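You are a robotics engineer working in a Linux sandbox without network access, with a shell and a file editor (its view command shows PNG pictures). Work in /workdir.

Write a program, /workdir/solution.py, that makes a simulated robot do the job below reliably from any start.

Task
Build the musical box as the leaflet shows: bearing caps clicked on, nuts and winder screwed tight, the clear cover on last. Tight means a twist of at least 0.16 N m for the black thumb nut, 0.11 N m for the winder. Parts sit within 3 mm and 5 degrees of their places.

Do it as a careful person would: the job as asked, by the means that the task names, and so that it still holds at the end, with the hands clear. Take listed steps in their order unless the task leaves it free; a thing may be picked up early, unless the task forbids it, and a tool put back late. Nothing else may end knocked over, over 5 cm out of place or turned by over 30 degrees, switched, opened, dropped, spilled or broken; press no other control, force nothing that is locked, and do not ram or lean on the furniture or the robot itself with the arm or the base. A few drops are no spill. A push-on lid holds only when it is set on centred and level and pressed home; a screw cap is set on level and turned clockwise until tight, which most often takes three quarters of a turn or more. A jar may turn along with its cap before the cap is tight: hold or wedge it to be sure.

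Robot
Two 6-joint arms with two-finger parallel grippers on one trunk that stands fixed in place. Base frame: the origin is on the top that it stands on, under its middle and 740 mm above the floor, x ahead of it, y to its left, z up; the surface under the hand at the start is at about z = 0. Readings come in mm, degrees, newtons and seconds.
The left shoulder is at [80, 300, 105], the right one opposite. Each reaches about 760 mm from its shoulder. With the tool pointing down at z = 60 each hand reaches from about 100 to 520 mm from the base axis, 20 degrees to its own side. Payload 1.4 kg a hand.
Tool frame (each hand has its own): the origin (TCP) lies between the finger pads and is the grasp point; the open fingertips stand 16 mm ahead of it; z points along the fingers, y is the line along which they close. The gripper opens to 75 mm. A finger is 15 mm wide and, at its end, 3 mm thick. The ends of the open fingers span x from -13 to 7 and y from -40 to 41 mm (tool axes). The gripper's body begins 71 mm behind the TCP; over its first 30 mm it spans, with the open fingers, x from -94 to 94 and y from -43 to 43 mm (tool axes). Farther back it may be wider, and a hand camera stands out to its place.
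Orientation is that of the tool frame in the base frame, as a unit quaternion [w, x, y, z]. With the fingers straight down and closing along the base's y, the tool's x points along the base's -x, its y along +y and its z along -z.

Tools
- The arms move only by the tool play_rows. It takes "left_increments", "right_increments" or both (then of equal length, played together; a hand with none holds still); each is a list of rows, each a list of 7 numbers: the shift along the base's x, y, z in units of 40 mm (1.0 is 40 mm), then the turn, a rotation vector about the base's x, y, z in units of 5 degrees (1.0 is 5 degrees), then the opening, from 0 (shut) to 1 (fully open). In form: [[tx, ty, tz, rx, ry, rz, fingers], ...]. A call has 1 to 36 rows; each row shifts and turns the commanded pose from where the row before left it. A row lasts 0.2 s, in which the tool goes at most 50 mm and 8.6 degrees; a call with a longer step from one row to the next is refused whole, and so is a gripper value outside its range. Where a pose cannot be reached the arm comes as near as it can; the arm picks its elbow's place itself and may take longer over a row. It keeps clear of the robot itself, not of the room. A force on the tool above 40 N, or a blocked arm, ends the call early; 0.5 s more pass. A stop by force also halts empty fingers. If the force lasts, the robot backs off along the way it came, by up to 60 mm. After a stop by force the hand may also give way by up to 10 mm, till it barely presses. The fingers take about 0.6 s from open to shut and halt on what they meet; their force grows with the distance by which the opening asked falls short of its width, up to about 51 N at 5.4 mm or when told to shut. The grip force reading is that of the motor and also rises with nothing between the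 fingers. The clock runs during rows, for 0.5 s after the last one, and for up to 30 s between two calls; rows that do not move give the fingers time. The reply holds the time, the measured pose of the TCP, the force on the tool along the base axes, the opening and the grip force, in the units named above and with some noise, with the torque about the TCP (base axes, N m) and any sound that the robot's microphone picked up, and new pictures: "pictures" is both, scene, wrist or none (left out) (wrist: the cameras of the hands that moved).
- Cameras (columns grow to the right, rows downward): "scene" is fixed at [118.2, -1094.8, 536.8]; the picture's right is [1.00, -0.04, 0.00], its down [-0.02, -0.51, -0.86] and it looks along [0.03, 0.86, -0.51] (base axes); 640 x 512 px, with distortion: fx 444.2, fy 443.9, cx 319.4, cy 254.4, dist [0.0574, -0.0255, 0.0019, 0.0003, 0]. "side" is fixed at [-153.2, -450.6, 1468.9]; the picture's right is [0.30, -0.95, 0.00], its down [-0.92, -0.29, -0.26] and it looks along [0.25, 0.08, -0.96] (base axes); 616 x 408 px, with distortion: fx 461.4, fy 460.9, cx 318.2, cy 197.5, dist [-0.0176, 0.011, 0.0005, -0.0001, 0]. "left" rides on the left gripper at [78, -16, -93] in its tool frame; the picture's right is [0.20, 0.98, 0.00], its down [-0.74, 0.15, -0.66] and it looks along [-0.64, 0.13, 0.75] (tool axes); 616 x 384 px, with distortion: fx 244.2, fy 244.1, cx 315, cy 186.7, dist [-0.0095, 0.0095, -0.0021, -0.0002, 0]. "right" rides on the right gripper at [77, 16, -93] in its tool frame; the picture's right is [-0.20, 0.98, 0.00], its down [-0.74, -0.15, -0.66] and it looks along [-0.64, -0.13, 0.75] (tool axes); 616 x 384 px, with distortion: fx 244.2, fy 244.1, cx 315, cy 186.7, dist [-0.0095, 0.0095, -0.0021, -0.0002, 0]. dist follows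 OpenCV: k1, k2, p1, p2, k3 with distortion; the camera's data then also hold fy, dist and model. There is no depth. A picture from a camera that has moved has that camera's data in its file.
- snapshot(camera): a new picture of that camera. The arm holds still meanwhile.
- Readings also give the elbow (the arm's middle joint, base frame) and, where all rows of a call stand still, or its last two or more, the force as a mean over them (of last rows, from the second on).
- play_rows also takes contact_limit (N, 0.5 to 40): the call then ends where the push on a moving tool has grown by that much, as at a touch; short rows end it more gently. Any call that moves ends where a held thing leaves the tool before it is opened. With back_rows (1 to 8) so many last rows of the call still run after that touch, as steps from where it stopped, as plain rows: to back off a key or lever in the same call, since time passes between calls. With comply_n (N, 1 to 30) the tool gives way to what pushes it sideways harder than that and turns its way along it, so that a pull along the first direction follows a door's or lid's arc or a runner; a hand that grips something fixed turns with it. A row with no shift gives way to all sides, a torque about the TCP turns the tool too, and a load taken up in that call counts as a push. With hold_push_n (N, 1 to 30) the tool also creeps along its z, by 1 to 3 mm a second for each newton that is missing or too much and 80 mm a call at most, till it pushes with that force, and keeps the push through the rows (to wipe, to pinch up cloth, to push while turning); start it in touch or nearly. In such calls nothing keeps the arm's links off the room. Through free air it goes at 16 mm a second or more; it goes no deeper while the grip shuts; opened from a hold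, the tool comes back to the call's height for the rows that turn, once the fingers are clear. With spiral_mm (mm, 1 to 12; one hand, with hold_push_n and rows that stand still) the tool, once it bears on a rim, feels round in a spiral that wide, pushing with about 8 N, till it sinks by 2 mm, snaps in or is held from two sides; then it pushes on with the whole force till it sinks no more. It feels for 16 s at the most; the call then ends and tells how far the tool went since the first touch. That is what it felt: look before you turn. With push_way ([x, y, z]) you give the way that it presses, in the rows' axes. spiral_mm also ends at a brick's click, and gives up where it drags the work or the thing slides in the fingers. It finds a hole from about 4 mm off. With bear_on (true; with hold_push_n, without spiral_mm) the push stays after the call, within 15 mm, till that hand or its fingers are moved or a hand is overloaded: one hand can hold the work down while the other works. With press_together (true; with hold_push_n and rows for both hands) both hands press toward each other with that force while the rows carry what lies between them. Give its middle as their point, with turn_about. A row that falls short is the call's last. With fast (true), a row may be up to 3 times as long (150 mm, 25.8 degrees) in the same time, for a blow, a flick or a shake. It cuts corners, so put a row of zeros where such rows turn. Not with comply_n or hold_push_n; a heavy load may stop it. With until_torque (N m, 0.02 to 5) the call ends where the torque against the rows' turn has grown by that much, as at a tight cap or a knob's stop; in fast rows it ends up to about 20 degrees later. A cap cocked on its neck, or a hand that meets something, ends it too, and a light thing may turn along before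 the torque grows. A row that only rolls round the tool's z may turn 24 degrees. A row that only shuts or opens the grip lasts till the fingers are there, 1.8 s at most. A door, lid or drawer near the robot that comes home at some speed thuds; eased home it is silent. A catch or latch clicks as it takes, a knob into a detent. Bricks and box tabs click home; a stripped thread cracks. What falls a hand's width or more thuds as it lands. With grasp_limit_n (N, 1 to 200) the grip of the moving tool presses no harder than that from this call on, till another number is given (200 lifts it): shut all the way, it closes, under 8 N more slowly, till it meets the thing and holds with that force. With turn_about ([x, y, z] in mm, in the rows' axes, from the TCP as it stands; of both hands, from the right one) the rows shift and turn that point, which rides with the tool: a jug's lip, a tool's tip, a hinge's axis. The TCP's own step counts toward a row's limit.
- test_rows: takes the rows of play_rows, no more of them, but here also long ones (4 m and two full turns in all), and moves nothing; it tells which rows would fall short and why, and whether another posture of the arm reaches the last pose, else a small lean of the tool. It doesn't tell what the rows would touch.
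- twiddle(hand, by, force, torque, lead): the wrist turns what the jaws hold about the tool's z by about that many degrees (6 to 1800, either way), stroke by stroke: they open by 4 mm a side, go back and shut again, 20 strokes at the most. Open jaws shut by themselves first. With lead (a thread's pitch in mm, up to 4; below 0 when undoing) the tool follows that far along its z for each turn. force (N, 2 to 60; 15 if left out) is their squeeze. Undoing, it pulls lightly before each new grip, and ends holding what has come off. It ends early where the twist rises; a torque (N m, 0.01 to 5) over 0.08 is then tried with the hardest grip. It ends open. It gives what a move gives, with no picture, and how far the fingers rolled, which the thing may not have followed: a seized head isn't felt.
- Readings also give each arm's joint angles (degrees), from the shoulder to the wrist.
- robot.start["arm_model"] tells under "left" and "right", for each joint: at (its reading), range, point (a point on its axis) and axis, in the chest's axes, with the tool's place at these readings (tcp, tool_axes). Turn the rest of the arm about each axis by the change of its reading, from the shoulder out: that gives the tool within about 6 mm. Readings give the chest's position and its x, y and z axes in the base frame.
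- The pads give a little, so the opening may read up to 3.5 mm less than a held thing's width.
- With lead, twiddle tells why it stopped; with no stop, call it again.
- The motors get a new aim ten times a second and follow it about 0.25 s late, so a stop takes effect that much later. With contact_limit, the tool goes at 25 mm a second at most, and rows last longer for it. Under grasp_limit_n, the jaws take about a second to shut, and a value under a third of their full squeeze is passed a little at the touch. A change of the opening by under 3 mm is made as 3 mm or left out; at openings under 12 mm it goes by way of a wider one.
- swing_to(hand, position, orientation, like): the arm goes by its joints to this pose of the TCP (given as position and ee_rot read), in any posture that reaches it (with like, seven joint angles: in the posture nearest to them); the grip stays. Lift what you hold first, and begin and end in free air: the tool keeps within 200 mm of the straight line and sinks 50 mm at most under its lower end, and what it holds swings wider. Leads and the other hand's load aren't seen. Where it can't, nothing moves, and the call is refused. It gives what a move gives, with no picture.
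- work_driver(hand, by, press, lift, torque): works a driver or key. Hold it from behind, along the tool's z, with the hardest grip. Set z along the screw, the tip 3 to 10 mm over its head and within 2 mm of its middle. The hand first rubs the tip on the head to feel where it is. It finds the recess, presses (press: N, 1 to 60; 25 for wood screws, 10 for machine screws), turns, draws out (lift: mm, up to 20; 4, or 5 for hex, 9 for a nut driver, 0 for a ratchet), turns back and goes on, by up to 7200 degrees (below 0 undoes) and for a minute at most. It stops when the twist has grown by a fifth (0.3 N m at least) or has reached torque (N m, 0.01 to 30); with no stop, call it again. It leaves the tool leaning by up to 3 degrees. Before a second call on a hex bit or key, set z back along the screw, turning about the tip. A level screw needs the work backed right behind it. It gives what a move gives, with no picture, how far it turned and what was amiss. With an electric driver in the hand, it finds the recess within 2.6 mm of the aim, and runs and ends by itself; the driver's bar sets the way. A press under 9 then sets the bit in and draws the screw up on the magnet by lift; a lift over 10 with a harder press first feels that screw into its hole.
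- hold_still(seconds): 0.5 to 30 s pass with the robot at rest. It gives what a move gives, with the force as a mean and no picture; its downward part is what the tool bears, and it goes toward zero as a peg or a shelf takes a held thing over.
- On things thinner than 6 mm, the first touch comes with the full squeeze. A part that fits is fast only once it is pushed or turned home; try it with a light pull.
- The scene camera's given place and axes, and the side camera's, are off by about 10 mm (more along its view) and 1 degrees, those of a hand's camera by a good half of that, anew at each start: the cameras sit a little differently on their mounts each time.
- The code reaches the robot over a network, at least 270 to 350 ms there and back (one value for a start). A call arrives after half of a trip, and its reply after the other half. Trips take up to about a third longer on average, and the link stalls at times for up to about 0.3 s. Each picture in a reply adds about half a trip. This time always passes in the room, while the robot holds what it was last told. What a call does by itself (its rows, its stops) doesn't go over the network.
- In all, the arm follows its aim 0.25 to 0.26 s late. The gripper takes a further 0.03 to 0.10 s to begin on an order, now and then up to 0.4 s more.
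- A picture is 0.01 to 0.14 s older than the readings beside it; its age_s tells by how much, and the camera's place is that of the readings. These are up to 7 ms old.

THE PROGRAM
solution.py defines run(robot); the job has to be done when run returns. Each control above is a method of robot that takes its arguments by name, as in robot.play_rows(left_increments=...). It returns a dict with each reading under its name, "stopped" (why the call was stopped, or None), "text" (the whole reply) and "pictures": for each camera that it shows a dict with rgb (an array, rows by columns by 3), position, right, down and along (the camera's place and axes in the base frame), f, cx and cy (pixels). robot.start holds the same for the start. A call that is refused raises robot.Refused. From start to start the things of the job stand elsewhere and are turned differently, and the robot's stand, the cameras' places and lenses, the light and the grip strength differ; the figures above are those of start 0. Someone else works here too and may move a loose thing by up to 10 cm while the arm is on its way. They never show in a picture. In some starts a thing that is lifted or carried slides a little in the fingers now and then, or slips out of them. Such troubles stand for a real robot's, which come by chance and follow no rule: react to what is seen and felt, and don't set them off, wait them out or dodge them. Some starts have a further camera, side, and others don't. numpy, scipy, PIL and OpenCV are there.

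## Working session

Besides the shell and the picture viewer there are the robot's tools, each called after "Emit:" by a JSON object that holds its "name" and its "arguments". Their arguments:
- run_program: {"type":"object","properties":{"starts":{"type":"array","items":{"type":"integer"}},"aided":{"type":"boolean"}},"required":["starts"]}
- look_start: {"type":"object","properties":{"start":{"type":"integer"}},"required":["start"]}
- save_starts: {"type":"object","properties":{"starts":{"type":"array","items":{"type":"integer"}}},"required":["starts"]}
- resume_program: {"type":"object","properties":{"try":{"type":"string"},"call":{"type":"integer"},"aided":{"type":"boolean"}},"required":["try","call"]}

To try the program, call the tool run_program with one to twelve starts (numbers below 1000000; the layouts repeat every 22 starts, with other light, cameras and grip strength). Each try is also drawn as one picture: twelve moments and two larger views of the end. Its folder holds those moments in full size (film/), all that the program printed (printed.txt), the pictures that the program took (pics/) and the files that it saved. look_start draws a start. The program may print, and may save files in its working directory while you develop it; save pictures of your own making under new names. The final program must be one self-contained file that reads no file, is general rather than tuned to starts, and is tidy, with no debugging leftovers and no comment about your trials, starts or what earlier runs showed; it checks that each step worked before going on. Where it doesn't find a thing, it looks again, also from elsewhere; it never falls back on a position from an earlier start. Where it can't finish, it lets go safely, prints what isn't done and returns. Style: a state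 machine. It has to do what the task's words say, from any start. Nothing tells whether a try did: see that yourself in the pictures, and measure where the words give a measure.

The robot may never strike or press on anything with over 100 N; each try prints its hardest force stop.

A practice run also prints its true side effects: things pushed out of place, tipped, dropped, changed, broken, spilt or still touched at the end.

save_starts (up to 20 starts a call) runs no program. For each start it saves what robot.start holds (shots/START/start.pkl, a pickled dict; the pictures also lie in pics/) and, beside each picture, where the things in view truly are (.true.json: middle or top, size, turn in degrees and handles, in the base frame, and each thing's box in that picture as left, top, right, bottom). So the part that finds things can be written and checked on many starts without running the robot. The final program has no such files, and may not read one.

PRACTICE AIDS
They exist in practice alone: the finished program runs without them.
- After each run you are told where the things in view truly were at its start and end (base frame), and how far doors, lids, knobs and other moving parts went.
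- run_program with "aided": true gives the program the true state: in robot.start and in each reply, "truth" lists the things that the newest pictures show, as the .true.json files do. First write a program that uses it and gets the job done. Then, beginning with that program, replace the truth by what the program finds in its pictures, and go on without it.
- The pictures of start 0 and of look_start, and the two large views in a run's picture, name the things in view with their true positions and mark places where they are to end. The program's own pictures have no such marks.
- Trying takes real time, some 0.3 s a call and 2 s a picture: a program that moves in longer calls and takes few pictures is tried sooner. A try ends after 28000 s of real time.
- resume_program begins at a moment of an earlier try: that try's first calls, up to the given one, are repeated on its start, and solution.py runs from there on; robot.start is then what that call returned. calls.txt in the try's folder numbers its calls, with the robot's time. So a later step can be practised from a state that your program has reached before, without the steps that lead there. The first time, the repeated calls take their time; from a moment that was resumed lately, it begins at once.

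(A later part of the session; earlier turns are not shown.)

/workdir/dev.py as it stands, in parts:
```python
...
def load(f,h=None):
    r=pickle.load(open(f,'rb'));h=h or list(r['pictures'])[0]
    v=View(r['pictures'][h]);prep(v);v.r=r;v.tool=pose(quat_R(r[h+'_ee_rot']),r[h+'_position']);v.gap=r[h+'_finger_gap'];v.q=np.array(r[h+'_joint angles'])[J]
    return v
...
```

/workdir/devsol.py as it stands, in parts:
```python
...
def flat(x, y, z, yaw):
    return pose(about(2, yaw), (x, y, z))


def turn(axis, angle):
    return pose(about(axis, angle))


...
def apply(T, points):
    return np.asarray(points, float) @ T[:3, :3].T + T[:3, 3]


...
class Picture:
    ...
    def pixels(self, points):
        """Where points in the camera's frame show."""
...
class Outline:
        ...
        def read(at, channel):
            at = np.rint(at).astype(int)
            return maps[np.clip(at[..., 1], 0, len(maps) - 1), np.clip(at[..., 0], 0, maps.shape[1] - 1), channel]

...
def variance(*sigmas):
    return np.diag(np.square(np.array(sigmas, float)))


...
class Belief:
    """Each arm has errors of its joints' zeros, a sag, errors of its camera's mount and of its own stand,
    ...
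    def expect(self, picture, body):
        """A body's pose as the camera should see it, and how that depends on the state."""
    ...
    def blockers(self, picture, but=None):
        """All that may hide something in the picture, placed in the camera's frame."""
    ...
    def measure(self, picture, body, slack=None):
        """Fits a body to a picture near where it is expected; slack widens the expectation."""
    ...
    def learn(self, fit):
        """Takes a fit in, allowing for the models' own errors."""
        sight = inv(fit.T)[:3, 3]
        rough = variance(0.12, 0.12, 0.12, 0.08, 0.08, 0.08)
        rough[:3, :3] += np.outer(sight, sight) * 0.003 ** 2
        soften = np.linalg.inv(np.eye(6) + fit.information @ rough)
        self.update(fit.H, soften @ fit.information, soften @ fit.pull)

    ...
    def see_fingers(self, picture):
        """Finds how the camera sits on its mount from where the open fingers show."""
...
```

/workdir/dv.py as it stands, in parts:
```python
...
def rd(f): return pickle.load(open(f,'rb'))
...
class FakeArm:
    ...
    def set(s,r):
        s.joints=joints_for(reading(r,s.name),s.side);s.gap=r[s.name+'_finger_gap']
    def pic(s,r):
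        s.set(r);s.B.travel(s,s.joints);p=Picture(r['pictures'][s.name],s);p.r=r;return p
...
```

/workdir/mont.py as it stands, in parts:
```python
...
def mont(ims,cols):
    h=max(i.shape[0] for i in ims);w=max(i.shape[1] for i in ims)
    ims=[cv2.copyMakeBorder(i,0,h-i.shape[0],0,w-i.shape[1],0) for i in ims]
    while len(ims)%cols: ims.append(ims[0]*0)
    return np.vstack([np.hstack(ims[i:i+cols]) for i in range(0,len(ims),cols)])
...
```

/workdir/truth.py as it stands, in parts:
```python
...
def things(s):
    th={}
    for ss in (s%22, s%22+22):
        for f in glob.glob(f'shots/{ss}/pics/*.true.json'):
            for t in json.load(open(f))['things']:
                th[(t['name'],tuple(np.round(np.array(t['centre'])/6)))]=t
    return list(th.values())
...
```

View /workdir/start0/pics/000_scene.png

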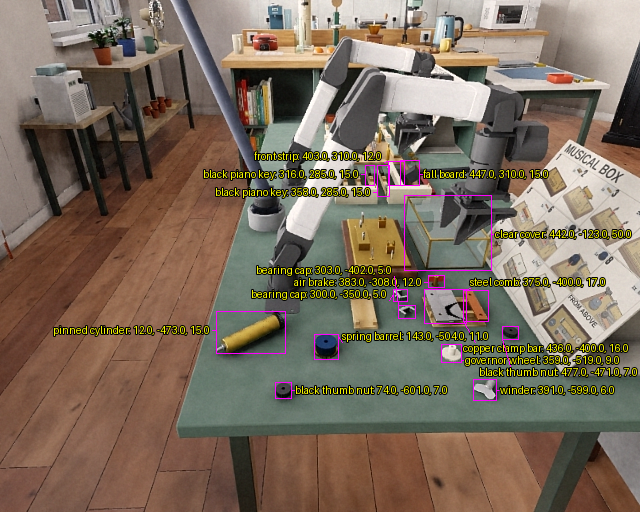

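```bash
cd /workdir; ls runs; ls runs/008_start0 | head -50; cat mont.py; python3 truth.py | cut -c1-700 | head -24
```

```text
003_start1
004_start0
005_start22
006_start0
007_start1
007_start3
007_start4
008_start0
008_start1
008_start10
008_start13
008_start14
008_start2
008_start20
008_start21
008_start3
008_start4
008_start5
008_start9
009_start0
009_start19
009_start5
009_start7
009_start8
010_start0
010_start19
010_start5
010_start7
010_start8
011_start0
011_start19
011_start5
011_start7
011_start8
012_start0
012_start5
013_start19
014_start19
calls.txt
film
film.png
left_base05.pkl
left_base06.pkl
left_base07.pkl
left_base08.pkl
left_base09.pkl
left_base10.pkl
left_base11.pkl
left_base12.pkl
left_base13.pkl
left_base14.pkl
left_base15.pkl
left_gap01.pkl
left_gap02.pkl
left_gap03.pkl
left_gap04.pkl
log.pkl
pics
printed.txt
right_base14.pkl
right_base15.pkl
right_base16.pkl
right_base17.pkl
right_base18.pkl
right_base19.pkl
right_base20.pkl
right_base21.pkl
right_base22.pkl
right_base23.pkl
right_base24.pkl
right_gap01.pkl
right_gap02.pkl
right_gap03.pkl
right_gap04.pkl
right_survey05.pkl
right_survey06.pkl
right_survey07.pkl
right_survey08.pkl
right_survey09.pkl
right_survey10.pkl
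right_survey11.pkl
right_survey12.pkl
right_survey13.pkl
solution.py
import cv2,sys,numpy as np
def mont(ims,cols):
    h=max(i.shape[0] for i in ims);w=max(i.shape[1] for i in ims)
    ims=[cv2.copyMakeBorder(i,0,h-i.shape[0],0,w-i.shape[1],0) for i in ims]
    while len(ims)%cols: ims.append(ims[0]*0)
    return np.vstack([np.hstack(ims[i:i+cols]) for i in range(0,len(ims),cols)])
if __name__=='__main__':
    import argparse,os
    a=argparse.ArgumentParser();a.add_argument('f',nargs='+');a.add_argument('-c',type=int,default=3);a.add_argument('-s',type=float,default=1);a.add_argument('-r',action='store_true');a.add_argument('-b',default=None);a.add_argument('-o',default='v/a.png');a.add_argument('-g',type=float,default=1)
    a=a.parse_args();ims=[]
    for f in a.f:
        b=a.b
        if ':' in f: f,b=f.split(':')
        i=cv2.imread(f)
        if b: x0,y0,x1,y1=map(int,b.split(','));i=i[y0:y1,x0:x1]
        if a.r: i=i[::-1,::-1]
        i=cv2.resize(i,None,fx=a.s,fy=a.s,interpolation=cv2.INTER_CUBIC if a.s>=1 else cv2.INTER_AREA)
        if a.g!=1: i=((i/255.)**a.g*255).astype(np.uint8)
        cv2.putText(i,os.path.basename(f)[:-4],(3,14),0,0.45,(0,255,255),1)
        ims.append(i)
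    cv2.imwrite(a.o,mont(ims,a.c))
0 brake 383,-308,12 y-179 t0; cap 300,-350,5 y-164 t90; cap 303,-402,5 y122 t90; nut 74,-601,7 y31 t0; nut 477,-471,7 y171 t0; cover 442,-123,50 y-89 t0; bar 436,-400,16 y-90 t0; wheel 359,-519,9 y63 t0; cylinder 12,-473,15 y-144 t2; barrel 143,-504,11 y92 t0; comb 375,-400,17 y-90 t0; winder 391,-599,6 y-48 t106
1 brake 452,-37,12 y20 t0; cap 329,-250,5 y62 t90; cap 308,-30,5 y-81 t90; nut 307,-203,7 y-46 t0; nut 25,-142,7 y6 t0; cover 448,140,50 y-90 t0; rest 313,-118,7 y-95 t0; bar 353,-122,16 y-95 t0; wheel 429,-227,9 y-57 t0; base 275,140,37 y-90 t0; cylinder 106,-73,20 y-73 t0; barrel 132,-248,11 y-88 t0; comb 293,-117,17 y-95 t0; winder 226,-223,6 y-151 t106
2 brake 432,-316,12 y-121 t0; cap 294,-384,5 y-23 t90; cap 446,-236,5 y-75 t90; nut 329,-290,7 y158 t0; nut 420,-181,7 y-65 t0; cover 441,49,50 y-88 t0; rest 318,-179,7 y-87 t0; bar 359,-177,16 y-87 t0; wheel 151,-307,9 y44 t0; cylinder 219,-239,20 y-80 t0; barrel 193,-391,11 y109 t0; comb 298,-180,17 y-87 t0; winder 119,-125,6 y-134 t106
3 brake 355,-265,12 y-180 t0; cap 224,-206,5 y-132 t90; cap 320,-117,5 y-43 t90; nut 321,-191,7 y141 t0; nut 300,-262,7 y142 t0; cover 441,156,50 y-91 t0; rest 395,-100,7 y-90 t0; bar 436,-100,16 y-90 t0; wheel 481,-119,9 y-49 t0; base 275,140,37 y-90 t0; cylinder 113,28,15 y-63 t2; barrel 116,-174,11 y179 t0; comb 375,-100,17 y-90 t0; winder 437,-16,6 y-169 t106
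4 brake 482,-17,12 y91 t0; cap 234,-314,5 y-26 t90; cap 318,-259,5 y-56 t90; nut 62,-61,7 y37 t0; nut 488,-108,7 y-19 t0; cover 440,137,50 y-92 t0; rest 395,-100,7 y-90 t0; bar 436,-100,16 y-90 t0; wheel 155,-106,9 y22 t0; base 275,140,37 y-90 t0; cylinder 268,-85,18 y-49 t12; barrel 241,-248,11 y40 t0; comb 375,-100,17 y-90 t0; winder 404,-190,6 y161 t106
5 brake 452,-470,12 y126 t0; cap 428,-550,5 y-15 t90; cap 152,-508,5 y146 t90; nut 355,-600,7 y82 t0; nut 302,-620,7 y134 t0; cover 448,-160,50 y-90 t0; bar 489,-360,16 y-100 t0; wheel 235,-501,9 y169 t0; cylinder 314,-432,15 y78 t2; barrel 165,-612,11 y-5 t0; comb 429,-350,17 y-100 t0; winder 141,-392,6 y173 t106
6 brake 215,-53,12 y175 t0; cap 377,-52,5 y-92 t90; cap 200,-207,5 y76 t90; nut 402,-216,7 y-116 t0; nut 429,-81,7 y-122 t0; cover 441,155,50 y-92 t0; rest 328,-129,7 y-95 t0; bar 369,-133,16 y-95 t0; wheel 158,-77,9 y-24 t0; base 275,140,37 y-90 t0; cylinder 121,40,20 y-119 t0; barrel 84,-155,11 y-70 t0; comb 308,-128,17 y-95 t0; winder 221,-295,6 y-56 t106
7 brake 220,-536,12 y-126 t0; cap 453,-464,5 y-1 t90; cap 160,-247,5 y-116 t90; nut 273,-536,7 y142 t0; nut 313,-629,7 y118 t0; cover 439,-201,50 y-90 t0; bar 407,-403,16 y-97 t0; wheel 373,-511,9 y114 t0; cylinder 244,-426,20 y-97 t0; barrel 91,-555,11 y107 t0; comb 346,-396,17 y-97 t0; winder 352,-573,6 y-56 t106
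8 brake 392,-613,12 y-142 t0; cap 262,-550,5 y-60 t90; cap 482,-478,5 y33 t90; nut 300,-349,7 y-74 t0; nut 219,-493,7 y96 t0; cover 440,-137,50 y-91 t0; bar 435,-404,16 y-90 t0; wheel 295,-411,9 y112 t0; cylinder 108,-475,15 y173 t2; barrel 112,-553,11 y-48 t0; comb 374,-404,17 y-90 t0; winder 453,-304,6 y-56 t106
9 brake 324,-272,12 y-44 t0; cap 472,-172,5 y-40 t90; cap 147,26,5 y-161 t90; nut 385,-270,7 y46 t0; nut 91,-6,7 y103 t0; cover 448,140,50 y-90 t0; rest 384,-109,7 y-87 t0; bar 425,-107,16 y-87 t0; wheel 7,-177,9 y134 t0; base 275,140,37 y-90 t0; cylinder 243,-31,16 y3 t101; barrel 248,-221,11 y67 t0; comb 364,-110,17 y-87 t0; winder 341,-215,6 y121 t106
10 brake 229,-85,12 y-150 t0; cap 160,-75,5 y-69 t90; cap 305,-295,5 y-65 t90; nut 438,-67,7 y-155 t0; nut 368,-370,7 y76 t0; cover 437,92,50 y-89 t0; rest 395,-150,7 y-90 t0; bar 436,-150,16 y-90 t0; wheel 397,-313,9 y-94 t0; cylinder 88,-112,20 y-88 t0; barrel 247,-197,11 y-47 t0; comb 375,-150,17 y-90 t0; winder 249,-270,6 y-49 t106
11 brake 413,-365,12 y147 t0; cap 211,-332,5 y-137 t90; cap 389,-99,5 y0 t90; nut 359,-309,7 y-70 t0; nut 295,-322,7 y-178 t0; cover 444,51,50 y-90 t0; rest 395,-200,7 y-90 t0; bar 436,-200,16 y-90 t0; wheel 261,-176,9 y-65 t0; cylinder 88,-144,19 y-33 t2; barrel 263,-266,11 y69 t0; comb 375,-200,17 y-90 t0; winder 465,-117,6 y148 t106
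12 brake 96,-146,12 y-178 t0; cap 314,-105,5 y-178 t90; cap 320,-33,5 y29 t90; nut 349,-267,7 y43 t0; nut 416,-311,7 y-64 t0; cover 442,155,50 y-91 t0; rest 440,-83,7 y-77 t0; bar 480,-73,16 y-77 t0; wheel 369,-187,9 y-28 t0; base 275,140,37 y-90 t0; cylinder 216,-91,20 y-85 t0; barrel 108,-46,11 y178 t0; comb 421,-87,17 y-77 t0; winder 161,-293,6 y-132 t106
13 brake 438,-109,12 y-40 t0; cap 263,-174,5 y-18 t90; cap 412,-19,5 y10 t90; nut 137,-233,7 y-54 t0; nut 282,-277,7 y-20 t0; cover 398,140,50 y-90 t0; rest 345,-100,7 y-90 t0; bar 386,-100,16 y-90 t0; wheel 95,62,9 y-27 t0; base 225,140,37 y-90 t0; cylinder 89,-110,15 y24 t56; barrel 339,-221,11 y82 t0; comb 325,-100,17 y-90 t0; winder 249,-103,6 y-54 t106
14 brake 340,-458,12 y-27 t0; cap 485,-243,5 y57 t90; cap 273,-508,5 y24 t90; nut 482,-297,7 y-128 t0; nut 148,-215,7 y19 t0; cover 437,-89,50 y-90 t0; rest 394,-318,7 y-97 t0; bar 435,-323,16 y-97 t0; wheel 426,-426,9 y-72 t0; cylinder 91,-474,15 y-107 t2; barrel 300,-241,11 y-2 t0; comb 374,-316,17 y-97 t0; winder 179,-450,6 y27 t106
15 brake 286,-62,12 y150 t0; cap 475,-168,5 y-179 t90; cap 71,-171,5 y177 t90; nut 179,-191,7 y122 t0; nut 398,-303,7 y-132 t0; cover 443,127,50 y-89 t0; rest 393,-102,7 y-93 t0; bar 434,-105,16 y-93 t0; wheel 283,-257,9 y151 t0; base 275,140,37 y-90 t0; cylinder 31,-103,15 y16 t2; barrel 425,-241,11 y5 t0; comb 373,-101,17 y-93 t0; winder 310,-198,6 y-43 t106
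16 brake 328,-285,12 y-26 t0; cap 419,-262,5 y175 t90; cap 432,-13,5 y4 t90; nut 290,-188,7 y-150 t0; nut 200,-242,7 y-83 t0; cover 448,140,50 y-90 t0; rest 402,-123,7 y-91 t0; bar 443,-124,16 y-91 t0; wheel 242,-41,9 y117 t0; base 275,140,37 y-90 t0; cylinder 118,-32,20 y-77 t0; barrel 215,-160,11 y-122 t0; comb 383,-122,17 y-91 t0; winder 50,-156,6 y122 t106
17 brake 337,-313,12 y166 t0; cap 140,-27,5 y72 t90; cap 460,-129,5 y-136 t90; nut 249,-286,7 y-61 t0; nut 327,-49,7 y132 t0; cover 443,147,50 y-89 t0; rest 342,-151,7 y-119 t0; bar 377,-171,16 y-119 t0; wheel 182,-277,9 y170 t0; base 275,140,37 y-90 t0; cylinder 187,-177,15 y-4 t2; barrel 305,-259,11 y-5 t0; comb 324,-141,17 y-119 t0; winder 484,-40,6 y-165 t106
18 brake 382,-261,12 y106 t0; cap 323,-27,5 y43 t90; cap 314,-243,5 y-136 t90; nut 222,-207,7 y-178 t0; nut 292,-156,7 y-139 t0; cover 443,163,50 y-92 t0; rest 423,-117,7 y-67 t0; bar 461,-101,16 y-67 t0; wheel 135,-119,9 y167 t0; base 275,140,37 y-90 t0; cylinder 104,11,20 y-82 t0; barrel 251,-94,11 y41 t0; comb 405,-125,17 y-67 t0; winder 420,0,6 y-17 t106
19 brake 447,-476,12 y-67 t0; cap 392,-479,5 y153 t90; cap 288,-521,5 y178 t90; nut 167,-589,7 y115 t0; nut 165,-234,7 y7 t0; cover 441,-185,50 y-88 t0; bar 435,-383,16 y-91 t0; wheel 131,-382,9 y-153 t0; cylinder 367,-617,15 y-12 t2; barrel 233,-527,11 y177 t0; comb 374,-382,17 y-91 t0; winder 289,-357,6 y38 t106
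20 brake 425,-245,12 y127 t0; cap 375,-375,5 y16 t90; cap 188,-373,5 y27 t90; nut 186,-217,7 y136 t0; nut 322,-294,7 y59 t0; cover 448,40,50 y-90 t0; rest 333,-177,7 y-85 t0; bar 374,-173,16 y-85 t0; wheel 387,-318,9 y157 t0; cylinder 62,-107,18 y161 t5; barrel 227,-296,11 y-89 t0; comb 313,-179,17 y-85 t0; winder 451,-159,6 y51 t106
21 brake 226,-190,12 y159 t0; cap 349,-291,5 y-123 t90; cap 197,-318,5 y36 t90; nut 234,-100,7 y109 t0; nut 324,-351,7 y-48 t0; cover 386,83,50 y-92 t0; rest 386,-181,7 y-118 t0; bar 423,-200,16 y-118 t0; wheel 200,-243,9 y55 t0; leaflet 569,-110,133 y-90 t0; cylinder 22,-117,18 y161 t5; barrel 264,-316,11 y-108 t0; comb 369,-171,17 y-118 t0; winder 182,-107,6 y170 t106
```

```bash
cd /workdir; cat > sv.py <<'E'
import pickle,sys,glob,cv2,numpy as np
from mont import mont
s=sys.argv[1]
ims=[pickle.load(open(f,'rb'))['pictures']['right']['rgb'][:,:,::-1] for f in sorted(glob.glob(f'runs/008_start{s}/right_survey*.pkl'))]
cv2.imwrite('v/a.png',mont(ims,3))
E
python3 sv.py 4
```

```text
(no output)
```

View /workdir/v/a.png

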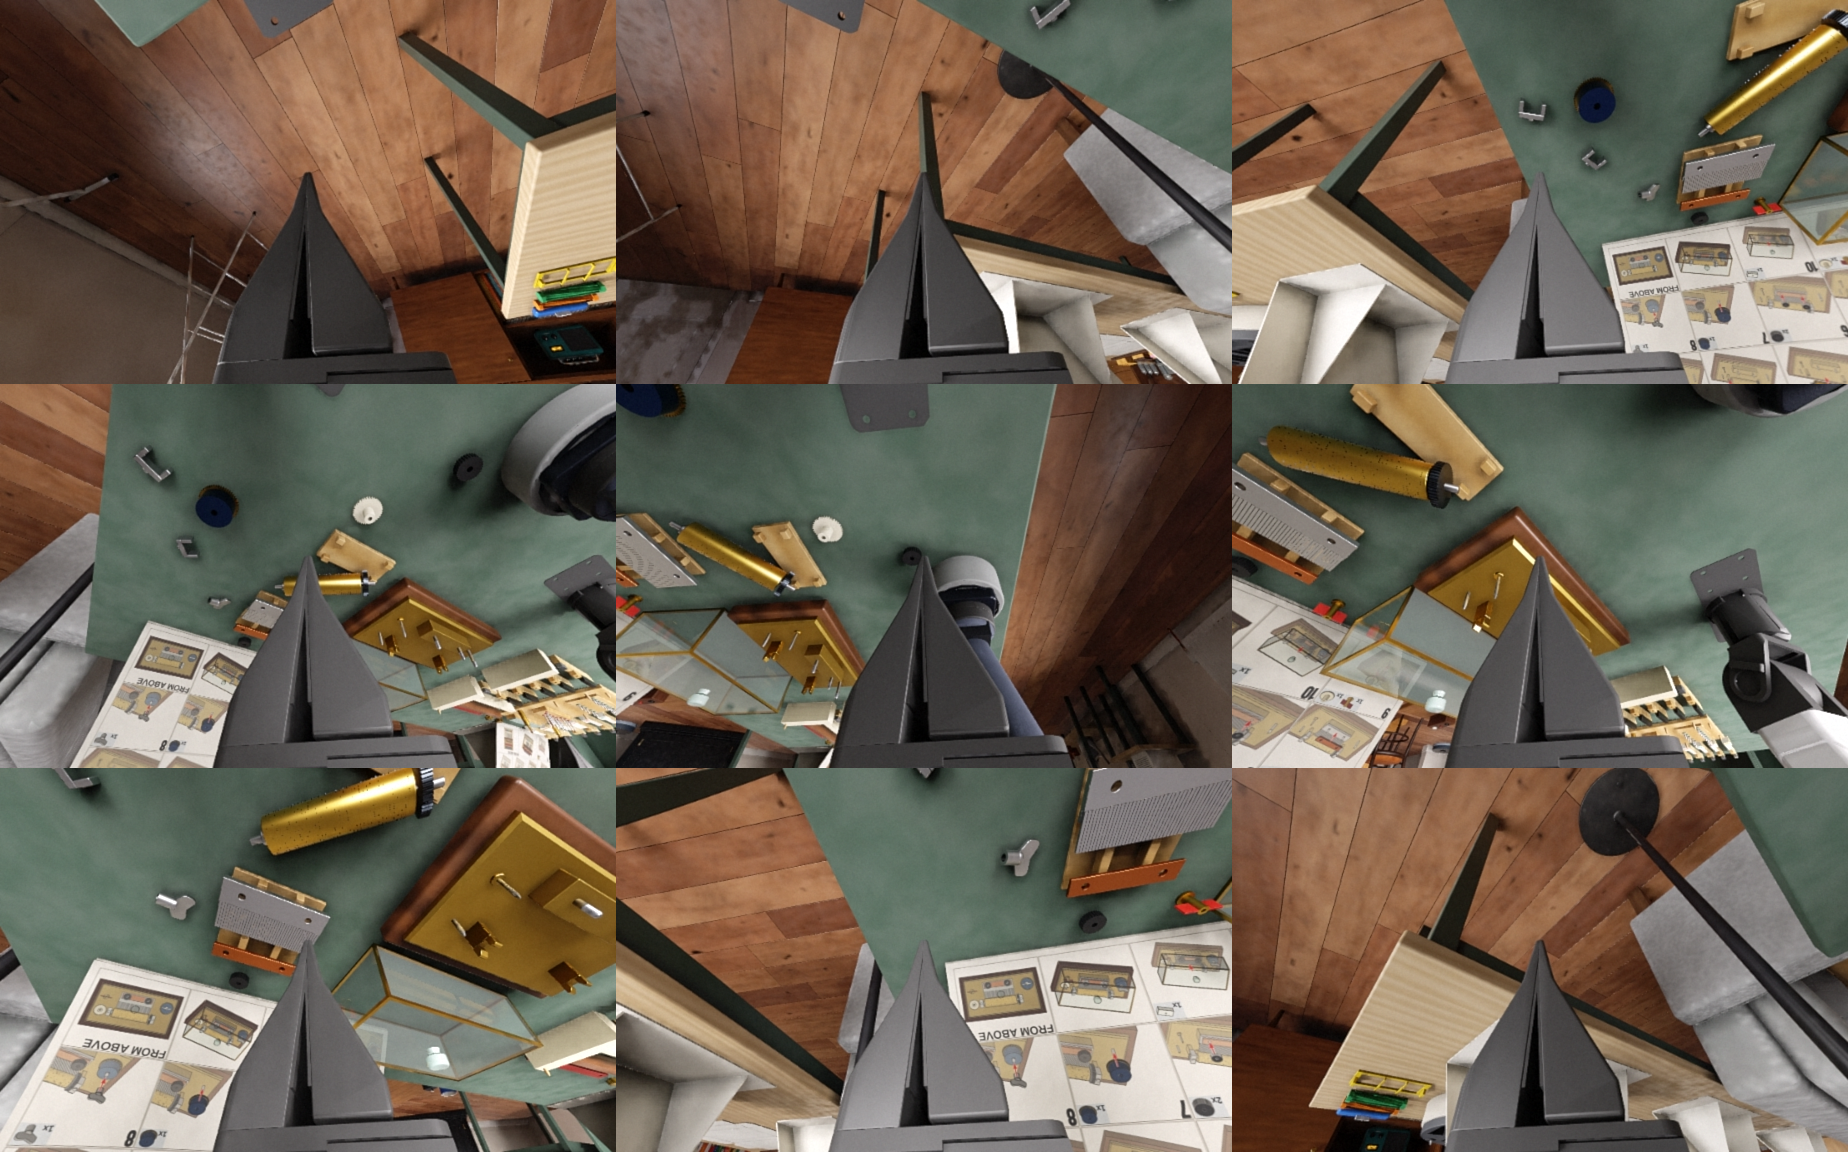

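```bash
cd /workdir
cat t16.py | head -60; python3 - <<'E'
import json,glob
seen=set()
for s in range(22):
  for f in glob.glob(f'/workdir/shots/{s}/pics/*.true.json'):
    for t in json.load(open(f))['things']:
        if t['name'] not in seen: seen.add(t['name']);print(s,t)
E
cat runs/011_start19/printed.txt | tail -30 | cut -c1-400; ls runs/011_start19
```

```text
exec(open('dv.py').read())
from scipy.optimize import differential_evolution
D=rd('v/scan.pkl')
S=[(a,0) for _,a,b,_ in D]+[(b,1) for _,a,b,_ in D if b is not None]
S=[(T,y) for T,y in S if not np.isnan(joints_for(T,1)).any()];Y=np.array([y for T,y in S])
F=[links(joints_for(T,1),1) for T,y in S];TI=np.array([inv(T) for T,y in S]);F1=np.array([f[1] for f in F]);F0=np.array([f[0] for f in F])
BC=np.array([balls(joints_for(T,1),1)[0] for T,y in S]);BR=balls(PARKED,1)[1]
def boxd(P,b): 
    d=np.maximum(np.array(b[::2])-P,P-np.array(b[1::2]));return np.linalg.norm(np.maximum(d,0),axis=-1)+np.minimum(d.max(-1),0)
def model(p,detail=False):
    ox,ru,rs,sx,rc,rf,rt,cx,cy0,cy1,cz0,cz1,py,px,br,bm,lean=p
    loc=np.array([(ox,0,z,1) for z in np.arange(50,260,20)]);W=np.concatenate([np.einsum('kij,nj->kni',F1,loc),np.einsum('kij,nj->kni',F1,[(sx,0,10,1)]),
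      np.broadcast_to(np.array([(60,-300,z,1) for z in(10,30,50,70)]+[(0,0,z,1) for z in(10,35,60,85)]+[(5-lean*(z-100),0,z,1) for z in range(100,450,18)],float),(len(S),28,4))],1)
    r=np.r_[[ru]*len(loc),rs,[rc]*4,[rf]*4,[rt]*20]
    P=np.einsum('kij,knj->kni',TI,W)[...,:3]
    fing=np.minimum(*[FINGER_SHAPES[s].distance(P.reshape(-1,3)-(0,20*s,0)).reshape(len(S),-1) for s in(1,-1)]) if 1 else 99
    d=np.stack([fing,boxd(P,(-94,-60,-45,45,-100,-47)),boxd(P,(-60,px,-py,py,-100,-61)),boxd(P,(17,cx,cy0,cy1,cz0,cz1))],-1)-r[:,None]
    b=np.linalg.norm(W[:,len(loc):,None,:3]-BC[:,None,:7],axis=-1)-r[len(loc):,None]-BR[:7]-np.array([br,br,bm,bm,br,br,br])
    return np.minimum(d.min((1,2)),b.min((1,2)))
def loss(p):
    m=model(p);return np.mean(np.log1p(np.abs(np.where(Y,np.maximum(m+1,0),np.minimum(m-1,0)))/4))
bounds=[(-20,25),(20,55),(25,70),(-20,30),(25,55),(15,55),(12,40),(70,110),(-45,5),(20,45),(-140,-100),(-100,-70),(35,65),(5,25),(-20,10),(-20,15),(.2,.45)]
r=differential_evolution(loss,bounds,maxiter=60,popsize=6,seed=0,polish=False)
print(dict(zip('ox,ru,rs,sx,rc,rf,rt,cx,cy0,cy1,cz0,cz1,py,px,br,bm,lean'.split(','),r.x.round(2))),r.fun);m=model(r.x)
print('bad',np.percentile(m[Y==1],[0,10,50,75,90,95,100]),'ok',np.percentile(m[Y==0],[0,5,10,25,50,90]))
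0 {'name': 'pinned cylinder', 'centre': [12.0, -473.0, 15.0], 'size': [139.0, 34.0, 34.0], 'yaw': -144.0, 'tilt': 2, 'foot_top_z': [-3.0, 34.0], 'box': [330, 250, 352, 293]}
0 {'name': 'steel comb', 'centre': [375.0, -400.0, 17.0], 'size': [100.0, 54.0, 6.0], 'yaw': -90.0, 'tilt': 0, 'foot_top_z': [14.0, 20.0], 'box': [335, 147, 368, 171]}
0 {'name': 'copper clamp bar', 'centre': [436.0, -400.0, 16.0], 'size': [92.0, 18.0, 4.0], 'yaw': -90.0, 'tilt': 0, 'foot_top_z': [14.0, 18.0], 'box': [343, 137, 371, 149]}
0 {'name': 'spring barrel', 'centre': [143.0, -504.0, 11.0], 'size': [41.0, 41.0, 21.0], 'yaw': 92.0, 'tilt': 0, 'foot_top_z': [0.0, 21.0], 'box': [356, 228, 369, 242]}
0 {'name': 'governor wheel', 'centre': [359.0, -519.0, 9.0], 'size': [32.0, 32.0, 18.0], 'yaw': 63.0, 'tilt': 0, 'foot_top_z': [0.0, 18.0], 'box': [380, 170, 389, 180]}
0 {'name': 'air brake', 'centre': [383.0, -308.0, 12.0], 'size': [32.0, 15.0, 24.0], 'yaw': -179.0, 'tilt': 0, 'foot_top_z': [0.0, 24.0], 'box': [324, 145, 328, 153]}
0 {'name': 'clear cover', 'centre': [442.0, -123.0, 50.0], 'size': [240.0, 130.0, 99.0], 'yaw': -89.0, 'tilt': 0, 'foot_top_z': [0.0, 99.0], 'box': [236, 84, 309, 141]}
0 {'name': 'bearing cap', 'centre': [300.0, -350.0, 5.0], 'size': [10.0, 27.0, 21.0], 'yaw': -164.0, 'tilt': 90, 'foot_top_z': [0.0, 10.0], 'box': [327, 173, 335, 180]}
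0 {'name': 'black thumb nut', 'centre': [74.0, -601.0, 7.0], 'size': [23.0, 23.0, 13.0], 'yaw': 31.0, 'tilt': 0, 'foot_top_z': [0.0, 13.0], 'box': [383, 261, 390, 268]}
0 {'name': 'winder', 'centre': [391.0, -599.0, 6.0], 'size': [32.0, 12.0, 29.0], 'yaw': -48.0, 'tilt': 106, 'foot_top_z': [-4.0, 15.0], 'box': [407, 168, 416, 178]}
0 {'name': 'front strip', 'centre': [403.0, 310.0, 12.0], 'size': [253.0, 14.0, 24.0], 'yaw': -90.0, 'tilt': 0, 'foot_top_z': [0.0, 24.0], 'box': [122, 82, 193, 108]}
0 {'name': 'fall board', 'centre': [447.0, 310.0, 15.0], 'size': [253.0, 15.0, 30.0], 'yaw': -90.0, 'tilt': 0, 'foot_top_z': [0.0, 30.0], 'box': [127, 71, 197, 97]}
0 {'name': 'black piano key', 'centre': [358.0, 285.0, 15.0], 'size': [12.0, 200.0, 29.0], 'yaw': -180.0, 'tilt': 0, 'foot_top_z': [0.0, 29.0], 'box': [132, 98, 188, 119]}
1 {'name': 'key block', 'centre': [412.0, 438.0, 29.0], 'size': [30.0, 125.0, 58.0], 'yaw': -90.0, 'tilt': 0, 'foot_top_z': [0.0, 58.0]}
1 {'name': 'musical box base', 'centre': [275.0, 140.0, 37.0], 'size': [260.0, 150.0, 73.0], 'yaw': -90.0, 'tilt': 0, 'foot_top_z': [0.0, 73.0], 'box': [166, 205, 296, 354]}
1 {'name': 'comb rest', 'centre': [313.0, -118.0, 7.0], 'size': [90.0, 100.0, 14.0], 'yaw': -95.0, 'tilt': 0, 'foot_top_z': [0.0, 14.0], 'box': [251, 138, 313, 192]}
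21 {'name': 'musical box leaflet', 'centre': [569.0, -110.0, 133.0], 'size': [420.0, 193.0, 265.0], 'yaw': -90.0, 'tilt': 0, 'foot_top_z': [0.0, 265.0], 'box': [51, -16, 282, 214]}
calls.txt
film
film.png
fit
log.txt
mark_bar0.pkl
mark_bar0in.pkl
mark_comb0.pkl
mark_comb0in.pkl
mark_nut0.pkl
mark_nutin.pkl
pics
printed.txt
rec
solution.py
```

```bash
cd /workdir; grep -n "sight cover\|sight cylinder\|sight comb" runs/010_start8/log.txt runs/011_start0/log.txt runs/011_start19/log.txt | cut -c1-150; ls runs/010_start8/fit | grep cover; ls runs/011_start19/fit | grep "comb\|bar"; ls runs/011_start0/fit | grep cyl
```

```text
runs/010_start8/log.txt:91:sight cover True sup 0.68 con 0.00 share 0.62 surp 1.4 [ 0.28 -1.18 -1.76  0.04  0.18 -0.11]
runs/010_start8/log.txt:93:sight cover True sup 0.66 con 0.00 share 0.64 surp 3.1 [ 0.54 -0.77  0.15  0.01  0.02 -0.17]
runs/010_start8/log.txt:100:sight cover True sup 0.65 con 0.00 share 0.59 surp 2.1 [-0.71  0.29 -0.32  0.5  -0.58 -0.44]
runs/010_start8/log.txt:103:sight cover True sup 0.58 con 0.00 share 0.60 surp 0.9 [-0.26 -0.06  0.31 -0.03 -0.    0.  ]
runs/010_start8/log.txt:106:sight cover True sup 0.61 con 0.00 share 0.60 surp 0.6 [-0.1  -0.01  0.11 -0.   -0.02 -0.  ]
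runs/010_start8/log.txt:124:sight cover True sup 0.62 con 0.00 share 0.60 surp 1.5 [-0.77 -1.51 -1.88 -1.86  0.5   0.37]
runs/011_start0/log.txt:15:sight cylinder False sup 0.06 con 0.04 share 0.64 surp 1.5 [ 0.32 -6.54 -0.37 -0.05 -0.27  3.17]
runs/011_start0/log.txt:17:sight cylinder False sup 0.06 con 0.05 share 0.62 surp 2.0 [-0.01 -9.1   0.29 -0.12 -0.03  4.07]
runs/011_start19/log.txt:15:sight comb True sup 0.69 con 0.26 share 0.89 surp 1.3 [ 0.91 -0.39  0.95 -0.36 -0.86  0.08]
runs/011_start19/log.txt:17:sight comb True sup 0.68 con 0.06 share 0.89 surp 1.4 [ 0.41 -0.3  -0.16 -0.02  0.12  0.06]
runs/011_start19/log.txt:23:sight comb True sup 0.65 con 0.34 share 0.83 surp 2.4 [ 0.08  2.31  0.23 -1.02  0.21 -0.27]
runs/011_start19/log.txt:26:sight comb True sup 0.61 con 0.27 share 0.84 surp 1.4 [ 0.16  0.34 -0.4   0.12 -0.08 -0.08]
runs/011_start19/log.txt:29:sight comb True sup 0.58 con 0.22 share 0.84 surp 0.7 [ 0.01  0.13 -0.14 -0.03 -0.01 -0.04]
runs/011_start19/log.txt:44:sight comb True sup 0.70 con 0.00 share 0.80 surp 4.3 [-0.37  2.04  2.9   2.87 12.27  0.23]
037_23_cover.jpg
038_24_cover.jpg
042_25_cover.jpg
043_26_cover.jpg
044_28_cover.jpg
052_31_cover.jpg
006_05_comb.jpg
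007_06_comb.jpg
010_07_comb.jpg
011_08_comb.jpg
012_10_comb.jpg
017_13_comb.jpg
018_14_bar.jpg
019_15_bar.jpg
022_16_bar.jpg
023_17_bar.jpg
024_19_bar.jpg
029_22_bar.jpg
006_05_cylinder.jpg
007_06_cylinder.jpg
```

```bash
cd /workdir; cat > rv.py <<'E'
# rv.py run:call ... -> montage of recorded wrist pictures
import pickle,sys,glob,cv2,numpy as np
from mont import mont
ims=[]
for a in sys.argv[1:]:
    run,calls=a.split(':')
    for c in calls.split(','):
        n,k,r=pickle.load(open(glob.glob(f'runs/{run}*/rec/%04d.pkl'%int(c))[0],'rb'))
        for h,p in r['pictures'].items():
            im=((p['rgb'][:,:,::-1]/255.)**.85*255).astype(np.uint8).copy();cv2.putText(im,f'{run}:{c} {h}',(4,14),0,.5,(0,255,255),1);ims.append(im)
cv2.imwrite('v/a.png',mont(ims,min(len(ims),2 if len(ims)<5 else 3)))
E
python3 rv.py 010_start8:37,42,43,52 011_start19:6,17
```

```text
(no output)
```

View /workdir/v/a.png

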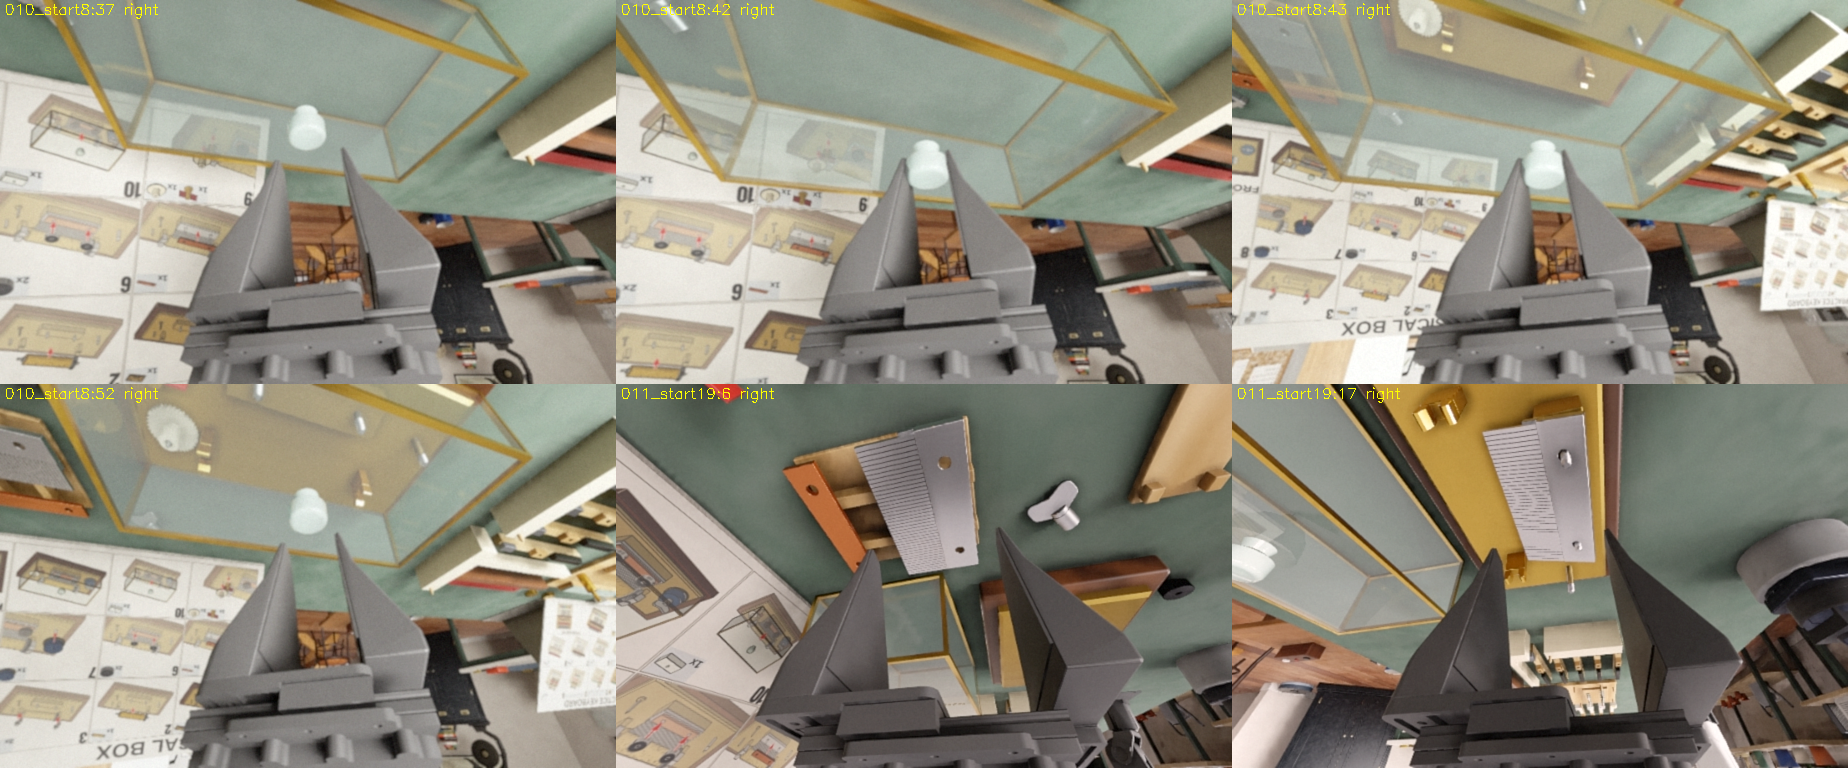

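```bash
cd /workdir; cat > hz.py <<'E'
exec(open('dv.py').read())
from truth import things
NAMES={'pinned cylinder':'cylinder','steel comb':'comb','copper clamp bar':'bar','spring barrel':'barrel','governor wheel':'wheel','air brake':'brake','clear cover':'cover','bearing cap':'cap','black thumb nut':'nut','winder':'winder'}
BY={0:-160,5:-160,7:-160,8:-160,19:-160,2:40,11:40,20:40,10:90,21:90,14:-60}
SURV=[0,1,2,3,4,5,9,10,13,14,20,21]
def true_pose(t):
    k=NAMES[t['name']];x,y,z=t['centre'];yaw=t['yaw'];f=t['foot_top_z'][0]
    if k=='cap': return flat(x,y,0,yaw+90)@CAP_LYING
    if k=='winder': return flat(x,y,0,yaw)@WINDER_LYING
    if k=="cylinder": return flat(x,y,z,yaw+180)@turn(1,-1.7 if z<16 else 0)
    if k in('comb','bar','cover'): return flat(x,y,f,yaw+90)
    return flat(x,y,0,yaw)
def true_base(s): s%=22;return flat(225 if s in(13,21) else 275,BY.get(s,140),0,0)
def true_parts(s):
    out=[]
    for t in things(s):
        if t['name'] in NAMES:
            k=NAMES[t['name']];T=true_pose(t)
            if not any(a==k and np.linalg.norm(b[:3,3]-T[:3,3])<14 for a,b in out): out.append((k,T))
    return out
def start_of(s):
    d=f'runs/008_start{s}/'
    return rd(f'shots/{s}/start.pkl'),[rd(f) for f in sorted(glob.glob(d+'right_survey*.pkl'))]
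E
cat > t17.py <<'E'
exec(open('hz.py').read())
def labels(p,shape,T):
    im=np.zeros(p.rgb.shape[:2],np.uint8)
    for k in np.argsort([-np.linalg.norm(apply(T,v.mean(0))) for v in shape.solids]):
        uv=p.pixels(apply(T,np.vstack([shape.solids[k],shape.points[shape.owner==k]])))
        cv2.fillConvexPoly(im,cv2.convexHull(np.int32(uv*8)),int(k+1),shift=3)
    return im
st={}
for s in SURV:
    start,rs=start_of(s);B=Belief();A=FakeArm(B,'right',start);B.see_fingers(A.pic(start))
    B.base=B.add('base',BASE);B.put(B.base,true_base(s),variance(1,1,.3,.1,.1,.3))
    for k,T in true_parts(s): B.put(B.add(k,KINDS[k].shape),T,variance(1,1,.4,.4,.6,2))
    for rep in range(2):
      for r in (rs[5:]+rs[:5] if rep==0 else rs):
        p=A.pic(r)
        for b in sorted(B.bodies,key=lambda b:-b.shape.radius):
            if b.name=='cover':continue
            T,_=B.expect(p,b)
            if np.linalg.norm(T[:3,3])>420:continue
            f=B.measure(p,b)
            if f.share>.4 and f.support>.5:
                if rep==0: B.learn(f);continue
                L=labels(p,b.shape,f.T)
                for sh,T in B.blockers(p,b):
                    if sh is not BASE: L[labels(p,sh,T)>0]=0
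                for k in range(len(b.shape.solids) if b.name in('base','barrel','brake','cylinder') else 1):
                    m=cv2.erode(np.uint8(L==k+1 if b.name in('base','barrel','brake','cylinder') else L>0),np.ones((3,3)))>0
                    if m.sum()>8 and k<3: st.setdefault((b.name,k),[]).append((s,np.c_[p.red[m],p.blue[m],p.light[m]]))
pickle.dump(st,open('v/colstat.pkl','wb'))
for k,v in st.items():
    med=np.array([np.median(a,0) for _,a in v]);al=np.vstack([a[np.random.randint(len(a),size=100)] for _,a in v])
    print(k,len(v),'| red',np.percentile(al[:,0],[2,15,50,85,98]),'blue',np.percentile(al[:,1],[2,15,50,85,98]),'light',np.percentile(al[:,2],[2,15,50,85,98]),'medlight',np.percentile(med[:,2],[0,10,90,100]))
E
MODS=abcde python3 t17.py
```

```text
('barrel', 0) 26 | red [0.1  0.15 0.2  0.28 0.38] blue [-0.6  -0.38 -0.24 -0.17 -0.12] light [-1.37 -1.03 -0.75 -0.54 -0.28] medlight [-1.32 -1.01 -0.56 -0.43]
('barrel', 1) 27 | red [-0.48 -0.43 -0.3  -0.11  0.24] blue [-0.2   0.33  0.64  0.74  0.81] light [-1.95 -1.52 -1.05 -0.72 -0.25] medlight [-1.52 -1.35 -0.65 -0.24]
('nut', 0) 53 | red [0.02 0.09 0.16 0.19 0.22] blue [0.01 0.06 0.11 0.14 0.16] light [-1.6  -1.22 -0.93 -0.7  -0.42] medlight [-1.16 -1.06 -0.64 -0.37]
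('cylinder', 0) 30 | red [0.15 0.24 0.35 0.45 0.52] blue [-1.17 -1.01 -0.75 -0.38  0.01] light [-0.67 -0.25  0.17  0.6   0.88] medlight [-0.32 -0.03  0.35  0.43]
('cylinder', 1) 29 | red [-0.09  0.02  0.12  0.27  0.46] blue [-0.54 -0.05  0.13  0.21  0.25] light [-1.88 -1.43 -0.94 -0.33  0.36] medlight [-1.45 -1.27 -0.62 -0.23]
('comb', 0) 50 | red [0.14 0.15 0.18 0.21 0.26] blue [-0.06  0.06  0.1   0.13  0.14] light [-0.21  0.08  0.21  0.38  0.63] medlight [-0.01  0.09  0.38  0.66]
('brake', 0) 25 | red [0.26 0.36 0.46 0.57 0.71] blue [-1.06 -0.89 -0.64 -0.45 -0.31] light [-1.04 -0.79 -0.59 -0.43 -0.25] medlight [-1.02 -0.76 -0.42 -0.34]
('brake', 1) 28 | red [0.24 0.34 0.5  0.6  0.71] blue [-1.48 -1.29 -1.07 -0.65 -0.41] light [-0.97 -0.76 -0.49 -0.17  0.19] medlight [-0.85 -0.75 -0.21 -0.16]
('brake', 2) 34 | red [0.34 0.5  0.9  1.37 1.68] blue [-1.09 -0.76 -0.33 -0.06  0.  ] light [-1.49 -0.92 -0.54 -0.23  0.06] medlight [-1.21 -0.88 -0.37 -0.33]
('wheel', 0) 31 | red [0.12 0.14 0.18 0.2  0.21] blue [-0.01  0.03  0.05  0.07  0.09] light [0.25 0.46 0.59 0.72 0.79] medlight [0.46 0.5  0.71 0.74]
('base', 0) 29 | red [0.29 0.41 0.55 0.65 0.75] blue [-0.44 -0.33 -0.21 -0.07  0.02] light [-1.39 -0.94 -0.5  -0.19  0.24] medlight [-0.9  -0.7  -0.38 -0.3 ]
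('base', 1) 29 | red [0.21 0.33 0.42 0.47 0.67] blue [-1.18 -0.96 -0.83 -0.61 -0.2 ] light [-0.86 -0.25 -0.03  0.23  0.63] medlight [-0.32 -0.19  0.13  0.54]
('base', 2) 27 | red [0.27 0.34 0.42 0.52 0.71] blue [-1.42 -1.16 -0.82 -0.64 -0.43] light [-0.81 -0.31 -0.02  0.19  0.44] medlight [-0.48 -0.23  0.16  0.37]
('bar', 0) 41 | red [0.47 0.64 0.76 0.87 0.94] blue [-0.74 -0.65 -0.56 -0.42 -0.28] light [-0.8  -0.53 -0.36 -0.19  0.13] medlight [-0.68 -0.56 -0.21  0.34]
('cap', 0) 54 | red [-0.04  0.03  0.13  0.17  0.2 ] blue [-0.04  0.03  0.09  0.12  0.14] light [-0.87 -0.48  0.03  0.27  0.49] medlight [-0.36 -0.22  0.2   0.51]
('winder', 0) 26 | red [0.04 0.13 0.17 0.19 0.21] blue [0.01 0.05 0.09 0.14 0.17] light [-0.57 -0.    0.2   0.41  0.72] medlight [0.03 0.06 0.38 0.53]
('cylinder', 2) 13 | red [0.14 0.17 0.2  0.25 0.32] blue [-0.17 -0.02  0.06  0.12  0.14] light [-0.48 -0.21  0.17  0.58  0.74] medlight [-0.26 -0.02  0.47  0.5 ]
```

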